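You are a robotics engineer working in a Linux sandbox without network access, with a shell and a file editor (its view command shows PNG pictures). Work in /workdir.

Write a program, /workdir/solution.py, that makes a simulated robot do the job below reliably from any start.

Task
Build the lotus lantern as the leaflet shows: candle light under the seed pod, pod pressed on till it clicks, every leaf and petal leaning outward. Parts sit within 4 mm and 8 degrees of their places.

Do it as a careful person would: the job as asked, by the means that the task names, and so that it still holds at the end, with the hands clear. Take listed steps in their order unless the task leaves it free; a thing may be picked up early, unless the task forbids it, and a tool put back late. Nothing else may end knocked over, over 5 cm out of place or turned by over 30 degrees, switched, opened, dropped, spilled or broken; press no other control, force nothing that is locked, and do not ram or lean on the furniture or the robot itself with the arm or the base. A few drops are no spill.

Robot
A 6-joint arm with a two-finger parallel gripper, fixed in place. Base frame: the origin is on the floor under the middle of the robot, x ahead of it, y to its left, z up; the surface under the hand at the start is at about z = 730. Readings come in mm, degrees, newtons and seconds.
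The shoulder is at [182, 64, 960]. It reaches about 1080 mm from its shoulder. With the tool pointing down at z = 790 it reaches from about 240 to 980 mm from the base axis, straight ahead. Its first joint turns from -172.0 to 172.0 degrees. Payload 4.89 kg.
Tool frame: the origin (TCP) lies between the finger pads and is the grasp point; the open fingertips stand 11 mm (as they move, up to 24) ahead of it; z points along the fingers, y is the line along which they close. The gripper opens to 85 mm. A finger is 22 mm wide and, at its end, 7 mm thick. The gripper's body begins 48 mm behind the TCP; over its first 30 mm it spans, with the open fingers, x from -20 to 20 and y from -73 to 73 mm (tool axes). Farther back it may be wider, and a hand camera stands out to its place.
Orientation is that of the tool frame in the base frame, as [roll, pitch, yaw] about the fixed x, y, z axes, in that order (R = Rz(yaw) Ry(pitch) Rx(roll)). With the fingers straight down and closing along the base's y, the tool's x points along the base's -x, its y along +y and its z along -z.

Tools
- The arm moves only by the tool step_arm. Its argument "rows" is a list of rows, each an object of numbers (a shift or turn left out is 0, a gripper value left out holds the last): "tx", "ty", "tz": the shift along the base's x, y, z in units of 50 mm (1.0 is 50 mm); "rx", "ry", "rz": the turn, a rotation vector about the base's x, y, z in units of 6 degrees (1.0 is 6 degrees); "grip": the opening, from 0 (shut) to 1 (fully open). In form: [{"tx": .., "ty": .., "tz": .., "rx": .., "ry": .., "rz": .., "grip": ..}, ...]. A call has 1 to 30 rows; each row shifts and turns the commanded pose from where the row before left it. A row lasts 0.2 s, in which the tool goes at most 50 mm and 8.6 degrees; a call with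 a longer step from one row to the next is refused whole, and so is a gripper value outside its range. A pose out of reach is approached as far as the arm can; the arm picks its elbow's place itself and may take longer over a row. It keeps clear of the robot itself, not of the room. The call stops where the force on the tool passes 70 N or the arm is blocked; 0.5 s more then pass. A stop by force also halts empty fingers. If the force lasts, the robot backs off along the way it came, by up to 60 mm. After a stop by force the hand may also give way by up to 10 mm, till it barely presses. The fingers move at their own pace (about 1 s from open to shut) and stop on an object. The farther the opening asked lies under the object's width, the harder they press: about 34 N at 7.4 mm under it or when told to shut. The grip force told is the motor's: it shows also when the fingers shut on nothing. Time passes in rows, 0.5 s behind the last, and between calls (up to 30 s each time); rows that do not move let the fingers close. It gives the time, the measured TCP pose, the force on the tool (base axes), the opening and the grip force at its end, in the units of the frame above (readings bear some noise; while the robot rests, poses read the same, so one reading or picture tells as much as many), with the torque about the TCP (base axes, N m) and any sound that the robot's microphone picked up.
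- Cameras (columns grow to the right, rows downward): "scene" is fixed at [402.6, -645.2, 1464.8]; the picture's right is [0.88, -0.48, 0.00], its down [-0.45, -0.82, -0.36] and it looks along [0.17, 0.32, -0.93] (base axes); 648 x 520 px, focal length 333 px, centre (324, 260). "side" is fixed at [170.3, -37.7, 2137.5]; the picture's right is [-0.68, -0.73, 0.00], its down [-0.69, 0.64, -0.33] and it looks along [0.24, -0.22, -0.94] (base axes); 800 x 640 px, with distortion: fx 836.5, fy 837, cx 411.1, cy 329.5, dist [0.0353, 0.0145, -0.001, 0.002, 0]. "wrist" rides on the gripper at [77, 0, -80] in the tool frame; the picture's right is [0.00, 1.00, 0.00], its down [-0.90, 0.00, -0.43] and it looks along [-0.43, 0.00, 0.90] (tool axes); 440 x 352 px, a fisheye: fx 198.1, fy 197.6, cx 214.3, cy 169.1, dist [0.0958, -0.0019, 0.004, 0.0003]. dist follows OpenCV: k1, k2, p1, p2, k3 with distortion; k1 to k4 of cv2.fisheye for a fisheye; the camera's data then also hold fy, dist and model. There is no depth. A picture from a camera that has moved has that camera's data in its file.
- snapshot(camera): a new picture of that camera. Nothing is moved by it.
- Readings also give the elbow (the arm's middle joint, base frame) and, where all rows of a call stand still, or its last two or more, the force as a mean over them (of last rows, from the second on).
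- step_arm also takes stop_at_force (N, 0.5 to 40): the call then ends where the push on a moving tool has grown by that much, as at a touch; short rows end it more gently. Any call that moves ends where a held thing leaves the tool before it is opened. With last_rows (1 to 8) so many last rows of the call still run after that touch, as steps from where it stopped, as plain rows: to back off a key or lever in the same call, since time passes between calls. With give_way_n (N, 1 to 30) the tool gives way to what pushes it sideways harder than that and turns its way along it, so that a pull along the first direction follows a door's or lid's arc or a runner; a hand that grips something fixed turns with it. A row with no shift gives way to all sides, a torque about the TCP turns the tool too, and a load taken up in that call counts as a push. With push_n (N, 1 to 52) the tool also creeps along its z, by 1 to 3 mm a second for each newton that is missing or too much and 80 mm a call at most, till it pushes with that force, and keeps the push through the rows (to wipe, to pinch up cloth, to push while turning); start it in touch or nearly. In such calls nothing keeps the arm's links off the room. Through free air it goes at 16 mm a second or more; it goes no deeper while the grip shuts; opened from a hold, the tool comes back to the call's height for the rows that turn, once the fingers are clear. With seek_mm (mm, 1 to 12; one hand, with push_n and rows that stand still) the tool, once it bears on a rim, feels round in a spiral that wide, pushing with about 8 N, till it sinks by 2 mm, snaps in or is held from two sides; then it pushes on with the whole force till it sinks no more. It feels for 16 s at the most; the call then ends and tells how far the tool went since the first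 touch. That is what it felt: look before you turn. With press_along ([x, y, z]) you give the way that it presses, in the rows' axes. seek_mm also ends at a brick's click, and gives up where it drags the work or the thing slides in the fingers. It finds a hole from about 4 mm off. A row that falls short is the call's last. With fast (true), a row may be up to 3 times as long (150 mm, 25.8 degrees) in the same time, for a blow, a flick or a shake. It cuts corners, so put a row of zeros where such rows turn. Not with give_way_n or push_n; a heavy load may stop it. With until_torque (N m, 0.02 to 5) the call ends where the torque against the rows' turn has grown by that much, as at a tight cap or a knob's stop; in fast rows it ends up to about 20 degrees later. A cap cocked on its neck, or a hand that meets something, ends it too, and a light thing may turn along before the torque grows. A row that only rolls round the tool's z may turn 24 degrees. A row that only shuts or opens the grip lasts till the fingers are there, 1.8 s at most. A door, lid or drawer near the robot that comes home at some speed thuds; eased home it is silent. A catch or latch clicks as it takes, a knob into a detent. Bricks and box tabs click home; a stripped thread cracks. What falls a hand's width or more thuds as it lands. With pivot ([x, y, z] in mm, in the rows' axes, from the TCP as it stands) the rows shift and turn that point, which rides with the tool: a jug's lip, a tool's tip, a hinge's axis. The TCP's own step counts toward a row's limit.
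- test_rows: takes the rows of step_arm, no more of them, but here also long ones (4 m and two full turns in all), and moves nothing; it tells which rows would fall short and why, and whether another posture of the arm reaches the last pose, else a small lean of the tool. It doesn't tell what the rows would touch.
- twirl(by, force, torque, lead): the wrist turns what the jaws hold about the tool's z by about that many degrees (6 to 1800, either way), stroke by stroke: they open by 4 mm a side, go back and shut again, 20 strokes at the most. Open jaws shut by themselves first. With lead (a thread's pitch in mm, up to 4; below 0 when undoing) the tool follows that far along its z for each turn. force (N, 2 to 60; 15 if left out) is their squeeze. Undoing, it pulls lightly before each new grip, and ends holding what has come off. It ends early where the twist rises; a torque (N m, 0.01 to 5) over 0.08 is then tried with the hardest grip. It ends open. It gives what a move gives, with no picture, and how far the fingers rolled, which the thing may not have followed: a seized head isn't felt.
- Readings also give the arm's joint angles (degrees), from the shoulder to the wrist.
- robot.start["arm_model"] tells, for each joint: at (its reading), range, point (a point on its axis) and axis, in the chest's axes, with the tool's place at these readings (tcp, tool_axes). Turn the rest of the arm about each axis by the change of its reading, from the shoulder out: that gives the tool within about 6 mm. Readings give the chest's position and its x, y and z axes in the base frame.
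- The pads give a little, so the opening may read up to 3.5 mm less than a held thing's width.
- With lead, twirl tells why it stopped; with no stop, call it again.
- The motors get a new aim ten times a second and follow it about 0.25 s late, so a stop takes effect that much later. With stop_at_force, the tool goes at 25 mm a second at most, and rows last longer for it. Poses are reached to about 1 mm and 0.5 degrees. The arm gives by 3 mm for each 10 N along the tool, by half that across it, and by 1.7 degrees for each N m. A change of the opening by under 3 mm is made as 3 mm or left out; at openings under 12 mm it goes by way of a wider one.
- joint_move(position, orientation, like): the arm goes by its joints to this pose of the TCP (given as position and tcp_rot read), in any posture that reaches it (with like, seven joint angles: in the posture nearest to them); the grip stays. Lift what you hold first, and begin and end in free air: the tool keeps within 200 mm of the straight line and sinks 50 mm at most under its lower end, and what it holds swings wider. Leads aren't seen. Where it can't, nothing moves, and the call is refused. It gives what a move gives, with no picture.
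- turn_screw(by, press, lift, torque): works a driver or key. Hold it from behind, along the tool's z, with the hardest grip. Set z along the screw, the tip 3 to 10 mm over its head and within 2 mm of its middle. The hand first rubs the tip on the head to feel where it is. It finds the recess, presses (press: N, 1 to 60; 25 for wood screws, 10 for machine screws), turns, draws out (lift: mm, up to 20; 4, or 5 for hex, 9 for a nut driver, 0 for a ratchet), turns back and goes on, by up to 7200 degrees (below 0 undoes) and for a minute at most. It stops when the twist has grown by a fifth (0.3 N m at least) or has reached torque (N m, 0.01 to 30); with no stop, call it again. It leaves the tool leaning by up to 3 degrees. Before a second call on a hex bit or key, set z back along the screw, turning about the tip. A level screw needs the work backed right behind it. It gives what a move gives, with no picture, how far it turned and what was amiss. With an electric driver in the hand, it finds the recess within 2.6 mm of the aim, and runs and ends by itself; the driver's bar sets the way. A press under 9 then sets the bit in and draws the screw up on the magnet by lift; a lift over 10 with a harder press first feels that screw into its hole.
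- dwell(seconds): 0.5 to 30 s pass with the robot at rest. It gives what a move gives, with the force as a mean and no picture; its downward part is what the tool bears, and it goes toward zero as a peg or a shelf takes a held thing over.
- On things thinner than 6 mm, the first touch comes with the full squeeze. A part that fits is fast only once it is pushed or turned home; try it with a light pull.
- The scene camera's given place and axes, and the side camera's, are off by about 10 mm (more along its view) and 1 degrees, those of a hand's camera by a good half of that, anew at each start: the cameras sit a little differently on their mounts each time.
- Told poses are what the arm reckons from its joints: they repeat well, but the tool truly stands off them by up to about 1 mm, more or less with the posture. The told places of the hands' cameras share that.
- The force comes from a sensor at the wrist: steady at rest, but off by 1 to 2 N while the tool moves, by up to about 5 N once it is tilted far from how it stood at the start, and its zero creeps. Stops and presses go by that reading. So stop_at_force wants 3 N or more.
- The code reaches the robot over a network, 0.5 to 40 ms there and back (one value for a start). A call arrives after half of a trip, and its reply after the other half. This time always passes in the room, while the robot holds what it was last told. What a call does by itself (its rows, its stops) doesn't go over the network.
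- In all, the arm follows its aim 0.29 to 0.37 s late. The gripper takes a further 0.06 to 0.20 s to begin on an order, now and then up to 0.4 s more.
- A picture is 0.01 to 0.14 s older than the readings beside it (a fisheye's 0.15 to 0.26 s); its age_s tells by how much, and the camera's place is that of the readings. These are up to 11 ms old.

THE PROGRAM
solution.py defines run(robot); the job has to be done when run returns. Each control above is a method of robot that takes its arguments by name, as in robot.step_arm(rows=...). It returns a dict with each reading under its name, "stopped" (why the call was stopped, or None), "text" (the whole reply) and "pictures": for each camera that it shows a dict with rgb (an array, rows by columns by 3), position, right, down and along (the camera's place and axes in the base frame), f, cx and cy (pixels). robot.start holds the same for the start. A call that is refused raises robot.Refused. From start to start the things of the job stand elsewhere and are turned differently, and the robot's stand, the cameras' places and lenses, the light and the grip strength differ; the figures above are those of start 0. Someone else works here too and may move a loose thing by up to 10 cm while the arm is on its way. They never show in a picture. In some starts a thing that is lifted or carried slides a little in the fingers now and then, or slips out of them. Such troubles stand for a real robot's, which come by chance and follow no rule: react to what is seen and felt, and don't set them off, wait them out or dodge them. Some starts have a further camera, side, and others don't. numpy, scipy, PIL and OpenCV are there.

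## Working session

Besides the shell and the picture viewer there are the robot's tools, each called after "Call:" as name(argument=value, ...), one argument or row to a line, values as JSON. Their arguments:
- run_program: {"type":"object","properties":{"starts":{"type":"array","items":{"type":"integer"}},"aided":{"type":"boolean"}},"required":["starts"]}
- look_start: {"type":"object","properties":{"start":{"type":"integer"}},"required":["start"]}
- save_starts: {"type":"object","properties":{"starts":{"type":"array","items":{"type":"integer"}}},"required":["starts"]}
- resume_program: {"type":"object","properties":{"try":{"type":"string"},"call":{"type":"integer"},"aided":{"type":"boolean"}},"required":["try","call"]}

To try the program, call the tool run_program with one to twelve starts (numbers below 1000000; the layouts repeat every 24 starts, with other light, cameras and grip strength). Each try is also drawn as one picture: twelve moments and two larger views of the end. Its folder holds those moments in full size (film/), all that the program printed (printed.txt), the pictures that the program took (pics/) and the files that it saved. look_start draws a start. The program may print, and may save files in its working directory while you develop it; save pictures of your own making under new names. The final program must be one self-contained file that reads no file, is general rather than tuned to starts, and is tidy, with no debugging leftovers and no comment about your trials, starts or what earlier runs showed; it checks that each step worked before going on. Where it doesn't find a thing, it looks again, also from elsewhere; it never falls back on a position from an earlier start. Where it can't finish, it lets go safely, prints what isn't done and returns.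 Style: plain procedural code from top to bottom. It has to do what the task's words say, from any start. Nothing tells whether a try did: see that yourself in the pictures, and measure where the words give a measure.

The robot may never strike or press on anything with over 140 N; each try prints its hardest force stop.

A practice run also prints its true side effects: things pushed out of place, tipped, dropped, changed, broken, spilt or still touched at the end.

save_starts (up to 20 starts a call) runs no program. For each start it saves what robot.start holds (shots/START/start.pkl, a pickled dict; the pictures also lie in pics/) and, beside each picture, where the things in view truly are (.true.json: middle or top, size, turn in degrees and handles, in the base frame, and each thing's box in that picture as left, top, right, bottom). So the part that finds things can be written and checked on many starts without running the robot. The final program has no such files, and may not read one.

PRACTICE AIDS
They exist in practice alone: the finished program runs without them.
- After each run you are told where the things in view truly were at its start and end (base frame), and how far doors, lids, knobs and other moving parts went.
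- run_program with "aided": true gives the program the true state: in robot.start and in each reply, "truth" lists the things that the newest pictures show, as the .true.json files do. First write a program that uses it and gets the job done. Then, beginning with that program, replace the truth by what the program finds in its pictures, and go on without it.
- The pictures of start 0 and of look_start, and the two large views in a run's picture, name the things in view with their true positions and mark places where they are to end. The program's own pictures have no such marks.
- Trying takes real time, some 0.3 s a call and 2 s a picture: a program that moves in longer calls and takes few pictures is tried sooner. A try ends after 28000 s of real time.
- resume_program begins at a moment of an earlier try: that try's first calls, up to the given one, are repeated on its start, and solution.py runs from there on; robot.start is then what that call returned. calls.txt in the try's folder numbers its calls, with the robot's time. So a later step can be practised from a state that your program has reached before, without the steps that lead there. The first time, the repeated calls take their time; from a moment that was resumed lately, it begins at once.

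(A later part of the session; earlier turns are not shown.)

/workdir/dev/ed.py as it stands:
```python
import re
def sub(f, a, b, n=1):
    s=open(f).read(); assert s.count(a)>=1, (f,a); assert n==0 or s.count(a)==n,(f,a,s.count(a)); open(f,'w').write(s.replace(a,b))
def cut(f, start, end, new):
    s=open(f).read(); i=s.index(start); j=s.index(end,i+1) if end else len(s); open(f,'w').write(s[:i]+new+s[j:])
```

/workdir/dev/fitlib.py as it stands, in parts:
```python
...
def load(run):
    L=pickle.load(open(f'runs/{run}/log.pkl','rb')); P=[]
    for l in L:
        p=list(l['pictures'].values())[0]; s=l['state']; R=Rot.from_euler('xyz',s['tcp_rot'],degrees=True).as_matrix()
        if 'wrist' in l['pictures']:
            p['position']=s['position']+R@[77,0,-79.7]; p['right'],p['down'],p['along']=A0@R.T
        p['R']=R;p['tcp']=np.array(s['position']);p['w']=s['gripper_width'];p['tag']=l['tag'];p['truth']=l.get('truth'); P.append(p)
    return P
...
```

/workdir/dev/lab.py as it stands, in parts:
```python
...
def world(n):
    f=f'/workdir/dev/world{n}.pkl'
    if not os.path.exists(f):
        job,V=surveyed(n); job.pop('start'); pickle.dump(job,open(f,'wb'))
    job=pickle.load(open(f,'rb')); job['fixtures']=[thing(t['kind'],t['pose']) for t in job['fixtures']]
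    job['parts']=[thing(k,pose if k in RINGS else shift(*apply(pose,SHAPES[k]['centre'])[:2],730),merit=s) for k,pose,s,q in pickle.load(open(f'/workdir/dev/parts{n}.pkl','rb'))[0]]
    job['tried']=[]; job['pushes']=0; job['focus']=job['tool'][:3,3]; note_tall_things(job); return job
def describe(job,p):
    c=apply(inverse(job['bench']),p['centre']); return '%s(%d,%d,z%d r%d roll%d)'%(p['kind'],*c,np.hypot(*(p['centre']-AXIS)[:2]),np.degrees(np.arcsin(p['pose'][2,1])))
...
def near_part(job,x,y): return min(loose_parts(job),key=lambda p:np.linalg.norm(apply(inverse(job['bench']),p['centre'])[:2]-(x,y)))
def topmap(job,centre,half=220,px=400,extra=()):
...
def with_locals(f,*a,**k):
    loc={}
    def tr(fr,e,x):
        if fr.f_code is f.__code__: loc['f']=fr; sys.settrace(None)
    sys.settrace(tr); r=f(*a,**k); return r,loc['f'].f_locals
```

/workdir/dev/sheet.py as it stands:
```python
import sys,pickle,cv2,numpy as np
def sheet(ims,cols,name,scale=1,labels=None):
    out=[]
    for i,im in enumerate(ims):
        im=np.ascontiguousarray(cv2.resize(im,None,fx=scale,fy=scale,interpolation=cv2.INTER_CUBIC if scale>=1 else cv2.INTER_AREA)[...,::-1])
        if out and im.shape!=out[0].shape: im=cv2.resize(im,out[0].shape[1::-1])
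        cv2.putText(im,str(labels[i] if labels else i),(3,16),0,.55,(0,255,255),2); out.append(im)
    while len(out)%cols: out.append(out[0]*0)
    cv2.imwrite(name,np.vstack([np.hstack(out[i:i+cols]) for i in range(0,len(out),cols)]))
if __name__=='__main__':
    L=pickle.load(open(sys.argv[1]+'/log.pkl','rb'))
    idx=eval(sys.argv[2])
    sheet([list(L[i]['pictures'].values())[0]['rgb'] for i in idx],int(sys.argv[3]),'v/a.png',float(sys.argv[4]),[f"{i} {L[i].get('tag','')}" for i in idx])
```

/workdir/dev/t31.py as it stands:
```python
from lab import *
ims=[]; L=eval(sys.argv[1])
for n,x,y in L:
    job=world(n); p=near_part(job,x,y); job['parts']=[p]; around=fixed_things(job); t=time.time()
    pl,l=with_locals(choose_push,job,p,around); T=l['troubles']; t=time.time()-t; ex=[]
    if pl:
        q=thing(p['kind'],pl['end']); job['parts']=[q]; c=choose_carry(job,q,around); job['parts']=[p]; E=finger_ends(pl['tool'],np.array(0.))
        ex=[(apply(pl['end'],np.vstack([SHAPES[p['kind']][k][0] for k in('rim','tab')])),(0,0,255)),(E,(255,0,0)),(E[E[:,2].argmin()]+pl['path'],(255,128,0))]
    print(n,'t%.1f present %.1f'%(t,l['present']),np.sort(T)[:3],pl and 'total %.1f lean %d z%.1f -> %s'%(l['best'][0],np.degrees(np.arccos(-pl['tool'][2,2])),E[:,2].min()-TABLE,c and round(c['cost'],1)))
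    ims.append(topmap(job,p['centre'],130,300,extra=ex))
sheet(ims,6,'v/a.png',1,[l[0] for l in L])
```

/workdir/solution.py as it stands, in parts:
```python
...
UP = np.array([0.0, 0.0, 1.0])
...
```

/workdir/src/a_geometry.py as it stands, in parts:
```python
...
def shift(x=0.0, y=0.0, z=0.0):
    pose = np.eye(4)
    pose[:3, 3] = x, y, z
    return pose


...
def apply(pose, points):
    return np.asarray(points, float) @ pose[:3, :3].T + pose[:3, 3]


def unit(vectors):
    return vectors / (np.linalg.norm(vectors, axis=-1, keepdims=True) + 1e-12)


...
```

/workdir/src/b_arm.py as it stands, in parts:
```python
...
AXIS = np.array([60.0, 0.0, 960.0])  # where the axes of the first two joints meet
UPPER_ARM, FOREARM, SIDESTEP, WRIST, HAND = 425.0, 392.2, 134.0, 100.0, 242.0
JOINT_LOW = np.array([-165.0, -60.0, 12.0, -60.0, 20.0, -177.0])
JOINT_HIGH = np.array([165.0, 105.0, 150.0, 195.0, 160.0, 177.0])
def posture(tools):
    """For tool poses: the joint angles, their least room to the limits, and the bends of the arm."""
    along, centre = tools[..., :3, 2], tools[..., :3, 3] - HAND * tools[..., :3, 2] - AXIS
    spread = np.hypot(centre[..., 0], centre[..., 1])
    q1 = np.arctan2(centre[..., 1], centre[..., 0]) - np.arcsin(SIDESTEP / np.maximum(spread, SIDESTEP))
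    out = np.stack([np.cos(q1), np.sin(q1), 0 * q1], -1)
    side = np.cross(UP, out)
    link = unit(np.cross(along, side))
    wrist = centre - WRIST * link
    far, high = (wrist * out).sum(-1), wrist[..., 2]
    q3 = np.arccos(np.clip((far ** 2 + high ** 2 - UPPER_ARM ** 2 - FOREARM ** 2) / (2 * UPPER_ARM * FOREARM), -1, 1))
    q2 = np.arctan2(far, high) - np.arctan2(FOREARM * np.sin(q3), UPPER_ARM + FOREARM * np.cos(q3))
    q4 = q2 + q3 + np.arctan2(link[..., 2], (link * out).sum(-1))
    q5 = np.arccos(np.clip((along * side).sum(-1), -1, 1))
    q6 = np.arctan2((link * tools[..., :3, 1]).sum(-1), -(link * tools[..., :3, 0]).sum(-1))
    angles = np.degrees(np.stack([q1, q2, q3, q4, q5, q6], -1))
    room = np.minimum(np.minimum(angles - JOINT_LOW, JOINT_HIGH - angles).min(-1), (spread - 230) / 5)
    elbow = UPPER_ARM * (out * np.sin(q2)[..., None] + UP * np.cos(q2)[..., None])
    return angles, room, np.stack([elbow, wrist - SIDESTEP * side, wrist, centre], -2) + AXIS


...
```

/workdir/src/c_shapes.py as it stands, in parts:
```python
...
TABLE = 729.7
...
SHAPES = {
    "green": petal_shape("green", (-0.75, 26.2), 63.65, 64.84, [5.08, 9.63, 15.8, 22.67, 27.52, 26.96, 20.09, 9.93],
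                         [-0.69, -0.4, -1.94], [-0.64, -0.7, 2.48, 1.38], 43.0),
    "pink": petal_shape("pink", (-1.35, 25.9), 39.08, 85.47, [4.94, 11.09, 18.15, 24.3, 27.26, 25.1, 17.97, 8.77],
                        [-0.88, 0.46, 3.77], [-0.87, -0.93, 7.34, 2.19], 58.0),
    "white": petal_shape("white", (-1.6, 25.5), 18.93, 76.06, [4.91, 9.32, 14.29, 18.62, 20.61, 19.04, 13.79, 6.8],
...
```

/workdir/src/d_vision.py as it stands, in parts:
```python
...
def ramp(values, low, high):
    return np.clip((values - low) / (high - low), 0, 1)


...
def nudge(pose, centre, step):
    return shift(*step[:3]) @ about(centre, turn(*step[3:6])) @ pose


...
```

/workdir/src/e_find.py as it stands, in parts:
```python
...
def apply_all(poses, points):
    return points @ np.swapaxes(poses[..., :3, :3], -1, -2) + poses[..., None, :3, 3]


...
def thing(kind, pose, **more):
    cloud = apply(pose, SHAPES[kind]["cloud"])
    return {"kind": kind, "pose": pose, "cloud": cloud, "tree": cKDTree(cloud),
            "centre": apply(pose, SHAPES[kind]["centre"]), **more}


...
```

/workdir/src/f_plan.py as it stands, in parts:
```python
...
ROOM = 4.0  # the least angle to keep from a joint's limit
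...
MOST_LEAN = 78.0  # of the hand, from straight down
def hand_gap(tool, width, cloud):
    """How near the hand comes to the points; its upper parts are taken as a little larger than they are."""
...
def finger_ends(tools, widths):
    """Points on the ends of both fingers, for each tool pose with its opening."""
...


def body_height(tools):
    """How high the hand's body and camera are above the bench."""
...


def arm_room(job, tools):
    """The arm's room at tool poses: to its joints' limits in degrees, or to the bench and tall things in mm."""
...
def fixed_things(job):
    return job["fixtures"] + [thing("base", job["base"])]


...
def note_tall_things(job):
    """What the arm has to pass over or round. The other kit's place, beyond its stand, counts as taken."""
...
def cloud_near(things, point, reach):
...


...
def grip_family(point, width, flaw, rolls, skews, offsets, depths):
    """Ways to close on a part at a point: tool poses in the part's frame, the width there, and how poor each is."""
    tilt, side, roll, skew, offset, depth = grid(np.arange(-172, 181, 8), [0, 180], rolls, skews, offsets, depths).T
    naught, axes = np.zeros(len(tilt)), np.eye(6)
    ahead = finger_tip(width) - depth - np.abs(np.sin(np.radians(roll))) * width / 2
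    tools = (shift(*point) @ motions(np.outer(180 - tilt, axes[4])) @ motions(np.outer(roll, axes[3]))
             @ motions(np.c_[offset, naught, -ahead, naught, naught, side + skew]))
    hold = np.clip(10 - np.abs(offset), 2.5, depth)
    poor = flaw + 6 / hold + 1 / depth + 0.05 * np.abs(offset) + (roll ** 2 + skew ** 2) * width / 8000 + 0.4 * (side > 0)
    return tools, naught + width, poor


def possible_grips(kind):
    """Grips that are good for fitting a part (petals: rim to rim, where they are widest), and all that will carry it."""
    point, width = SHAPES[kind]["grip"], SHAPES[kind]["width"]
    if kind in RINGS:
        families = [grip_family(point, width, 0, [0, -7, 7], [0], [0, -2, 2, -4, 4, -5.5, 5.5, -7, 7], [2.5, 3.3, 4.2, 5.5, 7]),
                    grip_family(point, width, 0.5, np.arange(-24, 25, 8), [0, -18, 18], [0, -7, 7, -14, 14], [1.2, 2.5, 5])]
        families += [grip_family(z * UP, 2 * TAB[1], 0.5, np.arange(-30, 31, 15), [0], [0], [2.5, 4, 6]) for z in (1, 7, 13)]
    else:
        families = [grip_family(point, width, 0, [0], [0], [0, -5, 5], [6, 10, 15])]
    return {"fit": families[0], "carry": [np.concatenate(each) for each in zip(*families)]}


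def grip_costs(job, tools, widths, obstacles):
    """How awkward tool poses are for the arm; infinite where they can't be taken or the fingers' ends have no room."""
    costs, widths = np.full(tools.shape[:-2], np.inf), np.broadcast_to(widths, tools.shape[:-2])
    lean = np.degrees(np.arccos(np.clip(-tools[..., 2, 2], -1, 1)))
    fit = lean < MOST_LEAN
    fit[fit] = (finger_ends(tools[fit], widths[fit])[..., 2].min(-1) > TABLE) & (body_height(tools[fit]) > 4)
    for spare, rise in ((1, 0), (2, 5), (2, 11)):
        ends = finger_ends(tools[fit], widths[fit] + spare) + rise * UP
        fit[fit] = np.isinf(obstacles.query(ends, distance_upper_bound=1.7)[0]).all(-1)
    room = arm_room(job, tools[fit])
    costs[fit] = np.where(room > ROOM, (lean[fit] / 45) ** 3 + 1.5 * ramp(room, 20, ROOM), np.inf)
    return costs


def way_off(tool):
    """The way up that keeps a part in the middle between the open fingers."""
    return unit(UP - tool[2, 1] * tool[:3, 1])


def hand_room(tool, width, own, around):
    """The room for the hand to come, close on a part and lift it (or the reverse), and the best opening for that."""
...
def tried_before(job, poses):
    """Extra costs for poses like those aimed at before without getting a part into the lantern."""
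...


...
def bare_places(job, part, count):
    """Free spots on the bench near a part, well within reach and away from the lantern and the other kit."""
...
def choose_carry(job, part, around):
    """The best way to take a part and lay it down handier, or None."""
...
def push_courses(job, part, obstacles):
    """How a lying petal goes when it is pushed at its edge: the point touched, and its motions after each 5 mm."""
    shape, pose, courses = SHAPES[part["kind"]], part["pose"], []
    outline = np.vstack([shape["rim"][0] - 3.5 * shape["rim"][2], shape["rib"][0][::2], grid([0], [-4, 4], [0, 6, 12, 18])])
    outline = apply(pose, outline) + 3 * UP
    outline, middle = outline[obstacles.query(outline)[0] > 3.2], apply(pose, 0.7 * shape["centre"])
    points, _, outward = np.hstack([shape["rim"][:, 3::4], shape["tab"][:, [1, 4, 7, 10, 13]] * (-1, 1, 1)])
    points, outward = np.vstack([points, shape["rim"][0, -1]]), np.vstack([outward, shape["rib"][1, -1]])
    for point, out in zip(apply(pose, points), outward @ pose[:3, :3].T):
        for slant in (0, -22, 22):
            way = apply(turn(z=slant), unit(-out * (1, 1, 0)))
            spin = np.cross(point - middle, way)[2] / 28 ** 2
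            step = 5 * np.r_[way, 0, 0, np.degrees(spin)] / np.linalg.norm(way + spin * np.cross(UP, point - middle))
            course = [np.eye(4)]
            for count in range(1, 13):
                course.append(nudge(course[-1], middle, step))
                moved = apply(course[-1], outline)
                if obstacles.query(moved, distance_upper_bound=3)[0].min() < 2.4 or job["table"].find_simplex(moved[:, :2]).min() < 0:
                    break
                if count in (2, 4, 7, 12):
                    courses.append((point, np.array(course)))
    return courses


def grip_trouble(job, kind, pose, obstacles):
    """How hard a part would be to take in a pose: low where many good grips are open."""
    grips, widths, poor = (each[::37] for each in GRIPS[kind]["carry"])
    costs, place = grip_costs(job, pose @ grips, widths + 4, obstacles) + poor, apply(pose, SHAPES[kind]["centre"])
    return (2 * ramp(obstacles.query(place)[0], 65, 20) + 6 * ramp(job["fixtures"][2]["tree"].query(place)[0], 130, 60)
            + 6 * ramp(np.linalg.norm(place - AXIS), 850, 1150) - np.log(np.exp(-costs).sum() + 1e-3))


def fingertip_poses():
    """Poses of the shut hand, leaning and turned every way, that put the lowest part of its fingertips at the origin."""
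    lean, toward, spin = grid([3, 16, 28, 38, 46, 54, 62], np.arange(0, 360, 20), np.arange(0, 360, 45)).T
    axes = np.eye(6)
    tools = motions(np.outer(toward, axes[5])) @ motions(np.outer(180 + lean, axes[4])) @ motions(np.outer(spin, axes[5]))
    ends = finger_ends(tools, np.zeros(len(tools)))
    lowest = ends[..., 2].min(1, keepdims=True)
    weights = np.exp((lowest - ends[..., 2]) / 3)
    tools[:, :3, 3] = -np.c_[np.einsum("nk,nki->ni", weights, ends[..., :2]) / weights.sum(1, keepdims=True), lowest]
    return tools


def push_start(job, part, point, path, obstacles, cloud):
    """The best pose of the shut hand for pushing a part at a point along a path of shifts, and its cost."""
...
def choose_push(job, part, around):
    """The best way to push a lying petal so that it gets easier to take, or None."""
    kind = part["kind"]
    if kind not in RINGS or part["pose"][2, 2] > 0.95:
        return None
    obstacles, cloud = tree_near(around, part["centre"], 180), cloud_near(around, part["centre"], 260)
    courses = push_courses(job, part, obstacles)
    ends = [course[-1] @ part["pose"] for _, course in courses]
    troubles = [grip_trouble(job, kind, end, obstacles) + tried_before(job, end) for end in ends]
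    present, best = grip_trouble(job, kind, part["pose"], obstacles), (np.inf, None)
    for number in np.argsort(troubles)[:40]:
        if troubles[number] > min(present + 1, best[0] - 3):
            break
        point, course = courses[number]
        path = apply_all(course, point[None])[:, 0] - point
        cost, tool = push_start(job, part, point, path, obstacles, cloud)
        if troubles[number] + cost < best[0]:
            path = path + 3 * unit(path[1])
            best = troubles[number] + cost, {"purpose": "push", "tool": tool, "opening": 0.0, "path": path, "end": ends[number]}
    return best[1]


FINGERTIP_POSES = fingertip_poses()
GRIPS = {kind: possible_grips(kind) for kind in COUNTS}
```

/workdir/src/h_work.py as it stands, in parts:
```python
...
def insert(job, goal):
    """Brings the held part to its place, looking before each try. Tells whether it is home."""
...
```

View /workdir/v/a.png

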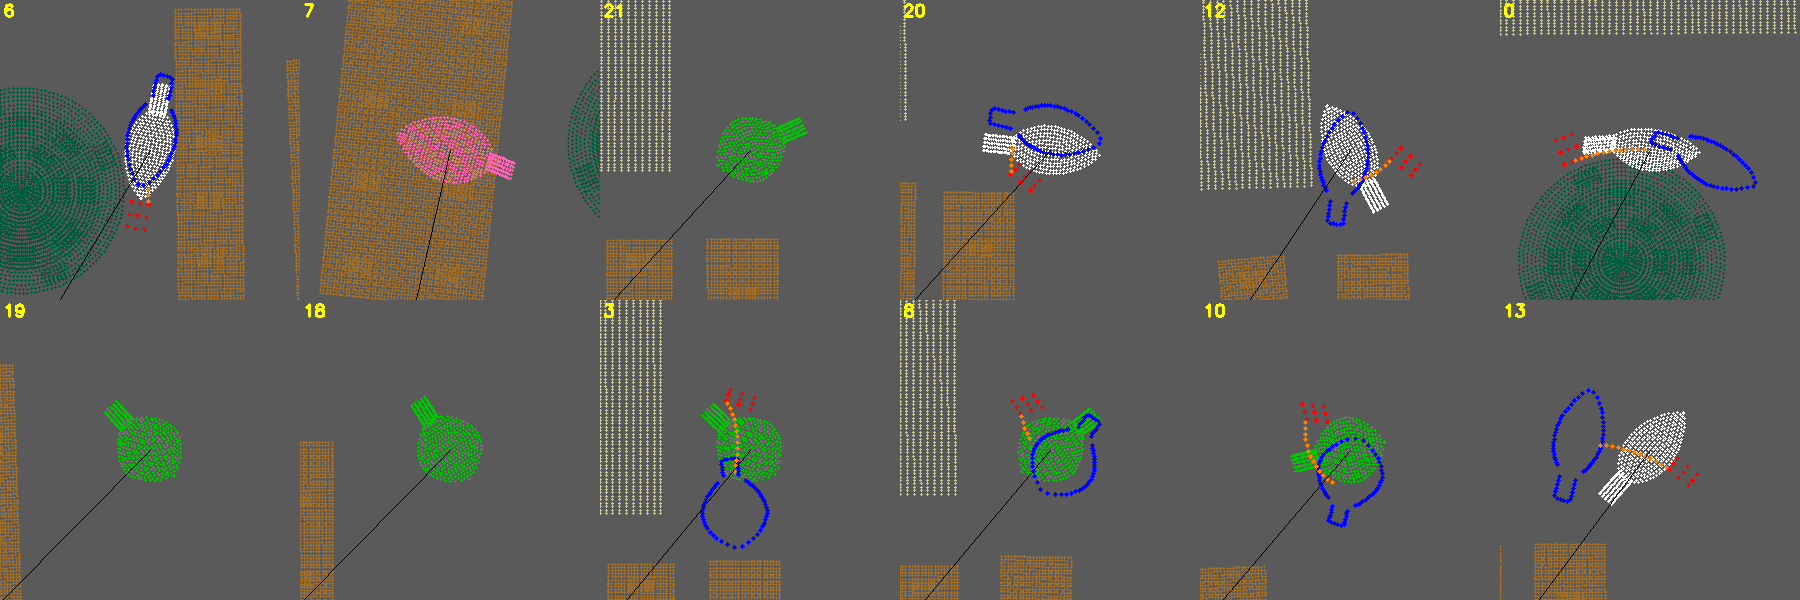

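View /workdir/start0/pics/000_scene.png

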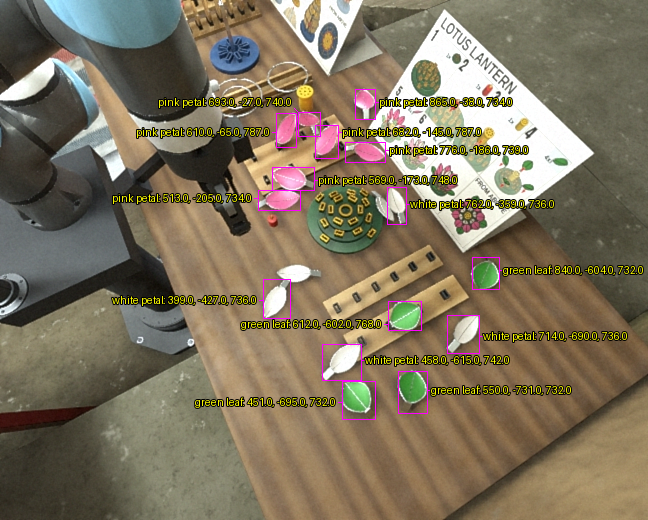

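```bash
cd /workdir && cat > dev/t33.py <<'E'
from lab import *
for n,x,y in eval(sys.argv[1]):
    job=world(n); p=near_part(job,x,y); job['parts']=[p]; around=fixed_things(job)
    print(n,describe(job,p))
    pl,l=with_locals(choose_push,job,p,around); T=np.array(l['troubles']); ob=l['obstacles']
    ok=[]
    for k in np.argsort(T):
        point,course=l['courses'][k]; path=apply_all(course,point[None])[:,0]-point
        (c,tool),m=with_locals(push_start,job,p,point,path,ob,l['cloud'])
        if len(ok)<4 and (tool is not None): ok.append(k); print('  ok rank',list(np.argsort(T)).index(k),'T%.1f c%.1f'%(T[k],c),point-p['centre'],path[-1])
        if list(np.argsort(T)).index(k)<5: print('  top T%.1f'%T[k],point-p['centre'],point[2]-TABLE,path[-1],m['depths'],'costs' in m and np.isfinite(m['costs']).sum())
        if len(ok)>=4: break
    # grips
    g,w,poor=GRIPS[p['kind']]['carry']; t=p['pose']@g; ok=(finger_ends(t,w)[...,2].min(-1)>TABLE)&(body_height(t)>4)&(t[:,2,2]<-.2)
    A,room,_=posture(t[ok]); k=np.argsort(-room)[:3]; print('  grips',room[k],A[k],w[ok][k],poor[ok][k])
E
python3 dev/t33.py "[(21,215,-281),(20,174,-337),(19,88,-416),(18,131,-407),(12,226,-245)]"
```

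```text
21 green(215,-281,z13 r1059 roll1)
  top T7.5 [ 22.7  -44.97 -10.68] 2.640528481222873 [-22.91  55.42   0.  ] [1.84] 0
  top T7.6 [ 22.7  -44.97 -10.68] 2.640528481222873 [ 7.14 34.29  0.  ] [1.84] 0
  top T7.8 [ 22.7  -44.97 -10.68] 2.640528481222873 [ 2.08 58.91  0.  ] [1.84] 0
  top T7.8 [ 22.7  -44.97 -10.68] 2.640528481222873 [-12.2   32.82   0.  ] [1.84] 0
  top T8.1 [ 22.7  -44.97 -10.68] 2.640528481222873 [-6.57 18.9   0.  ] [1.84] 0
  ok rank 63 T11.6 c6.3 [-22.77 -16.07   2.03] [3.7  9.36 0.  ]
  ok rank 79 T11.6 c4.5 [ -9.83  27.97 -10.7 ] [-6.47 -7.75  0.  ]
  ok rank 86 T11.6 c4.4 [-22.77 -16.07   2.03] [6.73 7.49 0.  ]
  ok rank 87 T11.6 c3.4 [-27.08  -6.47  -1.01] [6.87 7.39 0.  ]
  grips [8.32 8.07 8.03] [[-52.64  91.87  20.32 168.99  76.75 167.8 ]
 [-50.39  90.9   20.15 167.14  86.57 168.93]
 [-50.33  90.39  22.17 168.64  86.62 168.97]] [56.29 56.29 56.29] [13.02 11.11 10.76]
20 white(174,-337,z5 r1070 roll0)
  top T11.8 [-16.82 -24.07   1.52] 6.505933407463544 [52.46 26.63  0.  ] [3.   5.71] 0
  top T11.8 [17.79 20.14  2.57] 7.556875174946526 [-50.74 -31.06   0.  ] [3.   6.   6.76] 0
  top T11.9 [-20.46  -9.35   0.22] 5.206988679467145 [53.89 24.44  0.  ] [3.   4.41] 0
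  top T12.0 [-20.46  -9.35   0.22] 5.206988679467145 [33.77  9.37  0.  ] [3.   4.41] 0
  top T12.0 [-16.82 -24.07   1.52] 6.505933407463544 [56.25 14.92  0.  ] [3.   5.71] 0
  ok rank 8 T12.1 c3.6 [-17.5   14.6    1.49] [19.96  1.21  0.  ]
  ok rank 10 T12.1 c4.2 [-20.33   3.56   0.36] [19.23 -5.81  0.  ]
  ok rank 12 T12.1 c4.7 [ 4.98 57.27 -2.42] [-25.1  -24.47   0.  ]
  ok rank 13 T12.1 c4.3 [-20.33   3.56   0.36] [ 16.8  -10.88   0.  ]
  grips [-12. -12. -12.] [[ -55.47   88.5     0.     52.65   63.69   32.72]
 [ -54.52   87.86    0.     59.6    67.74   36.58]
 [ -54.52   87.86    0.     59.6    67.74 -143.42]] [41.44 41.44 41.44] [3.15 3.15 3.55]
19 green(88,-416,z13 r1063 roll0)
  top T5.3 [26.22 -7.82  4.04] 17.402880913900617 [-56.94  12.28   0.  ] [ 3.  6. 12.] 0
  top T5.3 [ 22.06 -17.07   1.6 ] 14.964723464161239 [-51.34  27.16   0.  ] [ 3.  6. 12.] 0
  top T5.9 [ 14.13 -23.97  -1.47] 11.898159820070418 [-39.17  43.35   0.  ] [ 3.   6.  11.1] 0
  top T6.0 [26.22 -7.82  4.04] 17.402880913900617 [-52.58  27.26   0.  ] [ 3.  6. 12.] 0
  top T6.0 [ 22.06 -17.07   1.6 ] 14.964723464161239 [-43.28  40.21   0.  ] [ 3.  6. 12.] 0
  ok rank 83 T11.5 c6.7 [-23.94 -17.46 -10.74] [11.94 33.03  0.  ]
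  ok rank 86 T11.6 c7.0 [-23.94 -17.46 -10.74] [ 5.3  19.44  0.  ]
  ok rank 93 T11.6 c7.3 [-23.94 -17.46 -10.74] [2.13 9.86 0.  ]
  ok rank 105 T11.6 c6.9 [-23.94 -17.46 -10.74] [6.09 7.96 0.  ]
  grips [-12. -12. -12.] [[-64.8   93.81   0.    52.91  25.14  45.71]
 [-64.76  93.83   0.    52.99  25.12  45.78]
 [-64.72  93.85   0.    53.09  25.09  45.86]] [56.29 56.29 56.29] [2.9  2.22 1.77]
18 green(131,-407,z12 r1052 roll1)
  top T4.7 [ 24.6  -11.83   4.43] 17.23282341185211 [-54.22  21.28   0.  ] [ 3.  6. 12.] 0
  top T5.2 [ 24.6  -11.83   4.43] 17.23282341185211 [-47.51  35.36   0.  ] [ 3.  6. 12.] 0
  top T5.3 [27.78 -2.32  6.25] 19.05520122444193 [-58.61   7.12   0.  ] [ 3.  6. 12.] 0
  top T5.3 [ 19.07 -20.33   1.95] 14.755106025430564 [-46.3   35.08   0.  ] [ 3.  6. 12.] 0
  top T5.8 [ 19.07 -20.33   1.95] 14.755106025430564 [-36.23  46.67   0.  ] [ 3.  6. 12.] 0
  ok rank 96 T11.4 c6.9 [ 41.45  28.86 -10.06] [ -6.29 -19.13   0.  ]
  ok rank 106 T11.4 c6.6 [ 41.45  28.86 -10.06] [-2.59 -9.74  0.  ]
  ok rank 112 T11.4 c3.8 [35.22 31.26 -6.13] [ 4.36 -9.06  0.  ]
  ok rank 113 T11.4 c3.8 [35.22 31.26 -6.13] [ 5.92 -8.07  0.  ]
  grips [-12. -12. -12.] [[-65.35  95.68   0.    71.87  19.96  63.61]
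 [-65.31  95.71   0.    72.    19.95  63.73]
 [-65.26  95.74   0.    72.15  19.93  63.85]] [56.29 56.29 56.29] [3.   2.32 1.87]
12 white(226,-245,z6 r1025 roll0)
  top T8.3 [37.64 17.16  4.1 ] 9.380286842467967 [-18.77 -55.99   0.  ] [3.   6.   8.58] 29
  top T8.5 [35.43 21.36  4.09] 9.364049186623447 [ -9.36 -58.1    0.  ] [3.   6.   8.56] 29
  top T8.5 [16.32 24.43  1.21] 6.488652437430915 [ -5.63 -58.56   0.  ] [3.   5.69] 62
  top T8.9 [35.43 21.36  4.09] 9.364049186623447 [ -1.04 -58.51   0.  ] [3.   6.   8.56] 19
  top T9.0 [16.32 24.43  1.21] 6.488652437430915 [  6.61 -57.82   0.  ] [3.   5.69] 26
  ok rank 6 T9.2 c1.9 [-33.9  -25.59   2.92] [-17.35  29.69   0.  ]
  ok rank 7 T9.3 c2.5 [-42.96 -30.37  -0.5 ] [-15.42  30.75   0.  ]
  ok rank 8 T9.4 c1.9 [-33.9  -25.59   2.92] [-10.92  32.78   0.  ]
  ok rank 10 T9.4 c2.5 [-42.96 -30.37  -0.5 ] [-10.78  32.81   0.  ]
  grips [18.84 18.3  14.64] [[-49.67  85.68  30.84 161.58  51.81 148.77]
 [-49.61  85.98  30.3  161.38  51.84 148.82]
 [-50.97  90.02  26.64 167.72  45.58 155.34]] [41.44 41.44 41.44] [12.1   9.06 12.1 ]
```

```bash
cd /workdir && cat > /tmp/p.py <<'E'
import sys; sys.path.insert(0,'dev')
from ed import *
f='src/b_arm.py'
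sub(f,'''    room = np.minimum(np.minimum(angles - JOINT_LOW, JOINT_HIGH - angles).min(-1), (spread - 230) / 5)
''','''    room = np.minimum(np.minimum(angles - JOINT_LOW, JOINT_HIGH - angles).min(-1), (spread - 230) / 5)
    room = room - np.maximum(np.hypot(far, high) - UPPER_ARM - FOREARM, 0)
''')
f='src/f_plan.py'
cut(f,'def grip_costs','def way_off','''def leaning(tools):
    return np.degrees(np.arccos(np.clip(-tools[..., 2, 2], -1, 1)))


def over_bench(tools, widths):
    """Which of the tool poses point downward and keep the hand off the bench."""
    fit = leaning(tools) < MOST_LEAN
    fit[fit] = (finger_ends(tools[fit], widths[fit])[..., 2].min(-1) > TABLE) & (body_height(tools[fit]) > 4)
    return fit


def grip_costs(job, tools, widths, obstacles, beyond=np.inf):
    """How awkward tool poses are: infinite where the fingers' ends have no room, and at least beyond where the arm hasn't."""
    costs, widths = np.full(tools.shape[:-2], np.inf), np.broadcast_to(widths, tools.shape[:-2])
    fit = over_bench(tools, widths)
    for spare, rise in ((1, 0), (2, 5), (2, 11)):
        ends = finger_ends(tools[fit], widths[fit] + spare) + rise * UP
        fit[fit] = np.isinf(obstacles.query(ends, distance_upper_bound=1.7)[0]).all(-1)
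    room = arm_room(job, tools[fit])
    costs[fit] = (leaning(tools[fit]) / 45) ** 3 + np.where(room > ROOM, 1.5 * ramp(room, 20, ROOM), beyond + (ROOM - room) / 8)
    return costs


''')
cut(f,'def grip_trouble','def fingertip_poses','''def grip_troubles(job, kind, poses, obstacles):
    """How hard a part would be to take in poses that differ by level motions: low where many good grips are open."""
    grips, widths, poor = GRIPS[kind]["carry"]
    some = np.random.default_rng(3).permutation(np.flatnonzero(over_bench(poses[0] @ grips, widths) & (poor < 5)))[:300]
    costs = np.array([grip_costs(job, pose @ grips[some], widths[some] + 4, obstacles, 3.0) + poor[some] for pose in poses])
    places = apply_all(poses, SHAPES[kind]["centre"][None])[:, 0]
    return (2 * ramp(obstacles.query(places)[0], 65, 20) + 6 * ramp(job["fixtures"][2]["tree"].query(places)[0], 130, 60)
            + 6 * ramp(np.linalg.norm(places - AXIS, axis=1), 850, 1150) - np.log(np.exp(-costs).sum(1) + 1e-5))


''')
cut(f,'    courses = push_courses(job, part, obstacles)','FINGERTIP_POSES = fingertip','''    courses = push_courses(job, part, obstacles)
    ends = np.array([course[-1] @ part["pose"] for _, course in courses] + [part["pose"]])
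    troubles = grip_troubles(job, kind, ends, obstacles)
    present, troubles, best = troubles[-1], (troubles + tried_before(job, ends))[:-1], (np.inf, None)
    for number in np.argsort(troubles):
        if troubles[number] > min(present + 1, best[0] - 2):
            break
        point, course = courses[number]
        path = apply_all(course, point[None])[:, 0] - point
        cost, tool = push_start(job, part, point, path, obstacles, cloud)
        if troubles[number] + cost / 2 < best[0]:
            plan = {"purpose": "push", "tool": tool, "opening": 0.0, "path": path + 3 * unit(path[1]), "end": ends[number]}
            best = troubles[number] + cost / 2, plan
    return best[1]


''')
cut(f,'            course = [np.eye(4)]','                if count in','''            course = [np.eye(4)]
            for count in range(1, 13):
                onward = (shift(*aside * np.cross(UP, way)) @ nudge(course[-1], middle, step) for aside in (0, 1.5, -1.5))
                course.append(next((each for each in onward if has_room(each)), None))
                if course[-1] is None:
                    break
''')
sub(f,'''    for point, out in zip(apply(pose, points), outward''','''
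    def has_room(motion):
        moved = apply(motion, outline)
        return obstacles.query(moved, distance_upper_bound=3)[0].min() > 2.4 and job["table"].find_simplex(moved[:, :2]).min() >= 0

    for point, out in zip(apply(pose, points), outward''')
sub(f,'''        families += [grip_family(z * UP''','''        if kind == "green":
            families.append(grip_family(point, width + 2, 2, [0, -8, 8], [-55, -45, -32, 32, 45, 55], [0, -7, 7], [3, 6, 9]))
        families += [grip_family(z * UP''')
sub(f,'(roll ** 2 + skew ** 2) * width / 8000','(roll ** 2 + 18 * np.abs(skew)) * width / 8000')
E
python3 /tmp/p.py; grep -n "nudge" src/f_plan.py; python3 dev/t31.py "[(6,34,-111),(7,0,191),(21,215,-281),(20,174,-337),(12,226,-245),(0,97,-24),(19,88,-416),(18,131,-407),(3,234,-280),(8,237,-293),(10,194,-363),(13,226,-339)]"
```

```text
314:                onward = (shift(*aside * np.cross(UP, way)) @ nudge(course[-1], middle, step) for aside in (0, 1.5, -1.5))
6 t1.6 present 2.6 [1.14 1.16 1.25] total 1.6 lean 2 z0.8 -> None
7 t0.4 present 5.9 [-0.54  2.1   3.19] total -0.1 lean 2 z18.2 -> 1.0
21 t9.7 present 10.0 [5.22 5.29 5.38] total 11.7 lean 37 z0.8 -> None
20 t1.6 present 17.1 [12.64 13.1  13.29] total 16.2 lean 46 z0.8 -> None
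12 t2.4 present 14.4 [5.93 6.19 6.22] total 7.8 lean 37 z0.8 -> None
0 t7.0 present 5.3 [1.63 2.   2.14] total 3.6 lean 2 z0.8 -> 10.0
19 t3.2 present 16.2 [3.25 3.31 3.67] total 17.0 lean 46 z0.8 -> None
18 t4.1 present 16.0 [2.42 2.76 2.86] total 16.8 lean 53 z11.5 -> None
3 t3.1 present 15.7 [3.1  3.45 3.81] total 6.6 lean 46 z16.9 -> 1.7
8 t4.4 present 7.7 [3.69 3.83 4.  ] total 7.7 lean 46 z0.8 -> 3.0
10 t2.5 present 13.5 [4.03 4.11 4.59] total 8.7 lean 46 z4.3 -> 3.2
13 t1.9 present 9.1 [5.43 5.55 5.57] total 7.4 lean 46 z0.8 -> 4.2
```

```bash
cd /workdir && sed -i 's/JOINT_LOW = np.array(\[-165.0, -60.0, 12.0/JOINT_LOW = np.array([-165.0, -60.0, 6.0/' src/b_arm.py && cat > dev/t31.py <<'E'
from lab import *
ims=[]; L=eval(sys.argv[1])
for n,x,y in L:
    job=world(n); p0=p=near_part(job,x,y); around=fixed_things(job); ex=[]; s='%d %s'%(n,describe(job,p))
    for it in range(4):
        job['parts']=[p]; c=choose_carry(job,p,around); s+=' | grip %s'%(c and round(c['cost'],1))
        if c and c['cost']<6 or it==3: break
        t=time.time(); pl,l=with_locals(choose_push,job,p,around); t=time.time()-t
        s+=' t%.0f T%.1f'%(t,l['present'])
        if not pl: break
        E=finger_ends(pl['tool'],np.array(0.)); s+='->%.1f lean %d n%d'%(l['best'][0],leaning(pl['tool']),len(pl['path']))
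        ex+=[(apply(pl['end'],np.vstack([SHAPES[p['kind']][k][0] for k in('rim','tab')])),(0,100*it,255)),(E,(255,0,0)),(E[E[:,2].argmin()]+pl['path'],(255,128,0))]
        p=thing(p['kind'],pl['end'])
    job['parts']=[p0]; print(s); ims.append(topmap(job,p0['centre'],130,300,extra=ex))
sheet(ims,6,'v/a.png',1,[l[0] for l in L])
E
python3 dev/t31.py "[(6,34,-111),(7,0,191),(21,215,-281),(20,174,-337),(12,226,-245),(0,97,-24),(19,88,-416),(18,131,-407),(3,234,-280),(8,237,-293),(10,194,-363),(13,226,-339)]"
```

```text
6 white(34,-111,z7 r763 roll0) | grip None t1 T2.6->1.6 lean 2 n5 | grip None t2 T1.4->0.7 lean 2 n3 | grip 7.7 t1 T0.5->0.8 lean 2 n3 | grip 6.4
7 pink(0,191,z19 r629 roll6) | grip None t1 T5.9->-0.1 lean 2 n13 | grip 1.0
21 green(215,-281,z13 r1059 roll1) | grip None t9 T9.4->11.1 lean 37 n3 | grip None t7 T9.0->10.9 lean 37 n3 | grip None t8 T8.9->10.7 lean 37 n3 | grip None
20 white(174,-337,z5 r1070 roll0) | grip None t1 T17.1->15.4 lean 46 n8 | grip None t1 T13.6->10.1 lean 46 n13 | grip 5.5
12 white(226,-245,z6 r1025 roll0) | grip None t3 T13.8->7.3 lean 27 n13 | grip None t10 T6.3->6.8 lean 15 n3 | grip 4.2
0 white(97,-24,z13 r755 roll-31) | grip 11.2 t9 T5.3->3.6 lean 2 n13 | grip 9.7 t1 T3.3->2.1 lean 2 n13 | grip 6.9 t1 T1.7->1.8 lean 2 n5 | grip 7.2
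19 green(88,-416,z13 r1063 roll0) | grip None t3 T16.2->12.5 lean 46 n13 | grip 5.2
18 green(131,-407,z12 r1052 roll1) | grip None t2 T16.0->6.1 lean 53 n13 | grip 1.4
3 green(234,-280,z13 r1041 roll0) | grip None t4 T15.7->6.5 lean 37 n13 | grip None t6 T4.5->4.5 lean 38 n5 | grip None t5 T3.6->5.0 lean 38 n3 | grip None
8 green(237,-293,z12 r1050 roll0) | grip 9.4 t5 T6.9->6.9 lean 46 n5 | grip 2.7
10 green(194,-363,z14 r1068 roll0) | grip 5.2
13 white(226,-339,z5 r1046 roll-2) | grip 5.0
```

View /workdir/v/a.png

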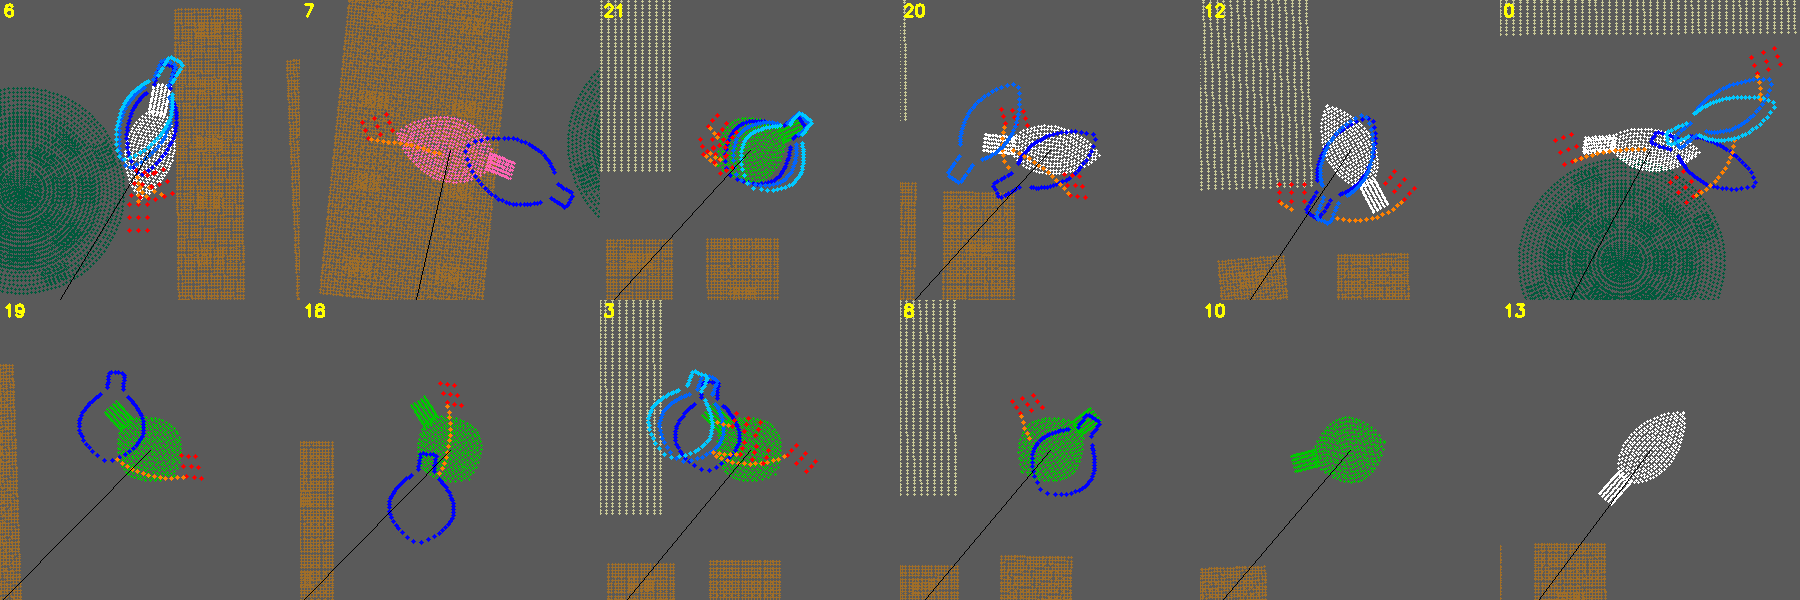

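```bash
cd /workdir && cat > /tmp/t.py <<'E'
import sys; sys.path.insert(0,'dev')
from lab import *
s=pickle.load(open('shots/0/start.pkl','rb')); print(str(s['arm_model'])[:1500])
job=world(21); p=near_part(job,215,-281); job['parts']=[p]; note_tall_things(job)
g,w,poor=GRIPS['green']['carry']; t=p['pose']@g; ok=over_bench(t,w); t,w,poor=t[ok],w[ok],poor[ok]
A,room,_=posture(t); R=arm_room(job,t); print((room>ROOM).sum(),(R>ROOM).sum())
k=np.flatnonzero(room>ROOM); k=k[np.argsort(poor[k])[:8]]; print(np.c_[A[k],room[k],R[k],poor[k],leaning(t[k])])
k=np.argsort(-R)[:5]; print(np.c_[A[k],room[k],R[k],poor[k],leaning(t[k])])
print(bare_places(job,p,4))
E
python3 /tmp/t.py
```

```text
{'at': [-62.54, 0.28, 0.0, 102.89, 103.19, 90.0, -62.53], 'range': [[-170.0, 170.0], [-95.0, 112.0], [0.0, 0.0], [2.0, 164.0], [-66.0, 273.0], [-170.0, 170.0], [-175.0, 175.0]], 'point': [[60.0, 0.0, 0.0], [182.4, 63.6, 0.0], [182.4, 63.6, 0.0], [67.2, 1.4, 425.0], [243.2, -337.3, 335.6], [355.9, -278.7, 335.6], [402.0, -367.5, 235.7]], 'axis': [[0.0, 0.0, 1.0], [0.8873, 0.4612, 0.0], [0.0, 0.0, 0.0], [0.8873, 0.4612, 0.0], [-0.8873, -0.4612, 0.0], [-0.4612, 0.8873, -0.0002], [0.0001, -0.0002, -1.0]], 'slides': [False, False, False, False, False, False, False], 'tcp': [402.0, -367.5, 93.6], 'tool_axes': [[-1.0, 0.0001, -0.0001], [0.0001, 1.0, -0.0001], [0.0001, -0.0002, -1.0]]}
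105 35
[[ -45.52   95.23   11.21  159.84  106.38 -169.94    5.21  -15.88    1.67   55.11]
 [ -47.66   93.37   15.49  163.68   97.74 -171.47    5.53  -17.25    1.69   55.19]
 [ -45.54   95.64   10.1   159.14  106.36 -169.95    4.1   -13.96    1.77   55.11]
 [ -47.65   92.69   16.81  164.33   97.75 -171.46    5.54  -17.43    1.82   55.19]
 [ -48.03   92.32   12.18  151.45   96.15 -169.77    6.18    6.18    1.82   47.27]
 [ -45.54   95.73   10.21  159.35  106.37 -169.95    4.21  -15.83    1.9    55.11]
 [ -47.67   93.56   14.9   163.28   97.73 -171.48    5.52  -15.8     2.1    55.19]
 [ -47.61   91.96   18.53  165.31   97.78 -171.44    5.56  -19.49    2.11   55.19]]
[[ -52.94   92.35   13.55  155.18   75.68  169.09    7.55    7.55   13.37   50.8 ]
 [ -52.89   90.92   17.39  157.6    75.73  169.13    7.87    7.28   13.02   50.8 ]
 [ -47.99   90.43   16.11  153.49   96.19 -169.74    7.26    7.26    3.24   47.27]
 [ -47.99   90.77   15.45  153.18   96.18 -169.75    7.25    7.25    2.57   47.27]
 [ -48.01   90.83   15.02  152.81   96.17 -169.76    7.24    7.24    3.34   47.27]]
[array([ 389.37, -645.2 ,  729.7 ]), array([ 413.7 , -533.28,  729.7 ]), array([ 341.56, -581.06,  729.7 ]), array([ 317.25, -684.99,  729.7 ])]
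```

```bash
cd /workdir && cat >> /tmp/t.py <<'E'
around=fixed_things(job); k=np.flatnonzero(R>ROOM); k=k[np.argsort(poor[k])[:12]]
for i in k:
    cl=cloud_near(around,t[i][:3,3],210)
    print('%.1f'%poor[i],hand_room(t[i],w[i],p['cloud'],cl),[round(hand_gap(shift(z=r)@t[i],w[i],cl),1) for r in (0,15,35,60)],hand_gap(t[i],w[i]+10,p['cloud']))
E
python3 /tmp/t.py | tail -12
```

```text
1.8 (np.float64(-10.496911139665329), None) [np.float64(-10.5), np.float64(-6.7), np.float64(-0.3), np.float64(7.4)] 5.291118570355373
2.1 (np.float64(-10.496911139665357), None) [np.float64(-10.5), np.float64(-5.2), np.float64(-0.0), np.float64(8.5)] 5.291118570355405
2.2 (np.float64(-10.206823631503752), None) [np.float64(-10.2), np.float64(-6.5), np.float64(-0.0), np.float64(7.4)] 5.291118570355412
2.3 (np.float64(-10.206823631503639), None) [np.float64(-10.2), np.float64(-5.2), np.float64(-0.0), np.float64(8.9)] 5.291118570355291
2.6 (np.float64(-10.286572917749552), None) [np.float64(-10.3), np.float64(-6.3), np.float64(0.2), np.float64(7.1)] 5.2911185703553265
2.7 (np.float64(-10.005993818160995), None) [np.float64(-10.0), np.float64(-6.3), np.float64(0.2), np.float64(7.4)] 5.291118570355316
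2.7 (np.float64(-10.005993818161038), None) [np.float64(-10.0), np.float64(-5.2), np.float64(0.2), np.float64(8.9)] 5.291118570355348
2.9 (np.float64(-10.002643327720811), None) [np.float64(-10.0), np.float64(-4.2), np.float64(1.5), np.float64(9.2)] 5.291118570355323
3.0 (np.float64(-10.00264332772076), None) [np.float64(-10.0), np.float64(-4.0), np.float64(1.5), np.float64(9.4)] 5.291118570355383
3.2 (np.float64(-10.286572917749638), None) [np.float64(-10.3), np.float64(-6.1), np.float64(0.4), np.float64(7.3)] 5.291118570355341
3.3 (np.float64(-9.827478428523094), None) [np.float64(-9.8), np.float64(-6.1), np.float64(0.4), np.float64(7.4)] 5.291118570355334
3.4 (np.float64(-9.827478428523087), None) [np.float64(-9.8), np.float64(-5.2), np.float64(0.4), np.float64(8.9)] 5.291118570355309
```

```bash
cd /workdir && cat >> /tmp/t.py <<'E'
print('--')
k=np.flatnonzero((A[:,4]<82)&(room>-8)&(poor<6)); k=k[np.argsort(-R[k])[:14]]
for i in k:
    cl=cloud_near(around,t[i][:3,3],210)
    print(A[i].round(0),'room %.1f R %.1f poor %.1f w%.0f lean %d'%(room[i],R[i],poor[i],w[i],leaning(t[i])),hand_room(t[i],w[i],p['cloud'],cl)[0].round(1))
E
python3 /tmp/t.py | tail -14
```

```text
[array([ 389.37, -645.2 ,  729.7 ]), array([ 413.7 , -533.28,  729.7 ]), array([ 341.56, -581.06,  729.7 ]), array([ 317.25, -684.99,  729.7 ])]
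1.8 (np.float64(-10.496911139665329), None) [np.float64(-10.5), np.float64(-6.7), np.float64(-0.3), np.float64(7.4)] 5.291118570355373
2.1 (np.float64(-10.496911139665357), None) [np.float64(-10.5), np.float64(-5.2), np.float64(-0.0), np.float64(8.5)] 5.291118570355405
2.2 (np.float64(-10.206823631503752), None) [np.float64(-10.2), np.float64(-6.5), np.float64(-0.0), np.float64(7.4)] 5.291118570355412
2.3 (np.float64(-10.206823631503639), None) [np.float64(-10.2), np.float64(-5.2), np.float64(-0.0), np.float64(8.9)] 5.291118570355291
2.6 (np.float64(-10.286572917749552), None) [np.float64(-10.3), np.float64(-6.3), np.float64(0.2), np.float64(7.1)] 5.2911185703553265
2.7 (np.float64(-10.005993818160995), None) [np.float64(-10.0), np.float64(-6.3), np.float64(0.2), np.float64(7.4)] 5.291118570355316
2.7 (np.float64(-10.005993818161038), None) [np.float64(-10.0), np.float64(-5.2), np.float64(0.2), np.float64(8.9)] 5.291118570355348
2.9 (np.float64(-10.002643327720811), None) [np.float64(-10.0), np.float64(-4.2), np.float64(1.5), np.float64(9.2)] 5.291118570355323
3.0 (np.float64(-10.00264332772076), None) [np.float64(-10.0), np.float64(-4.0), np.float64(1.5), np.float64(9.4)] 5.291118570355383
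3.2 (np.float64(-10.286572917749638), None) [np.float64(-10.3), np.float64(-6.1), np.float64(0.4), np.float64(7.3)] 5.291118570355341
3.3 (np.float64(-9.827478428523094), None) [np.float64(-9.8), np.float64(-6.1), np.float64(0.4), np.float64(7.4)] 5.291118570355334
3.4 (np.float64(-9.827478428523087), None) [np.float64(-9.8), np.float64(-5.2), np.float64(0.4), np.float64(8.9)] 5.291118570355309
--
```

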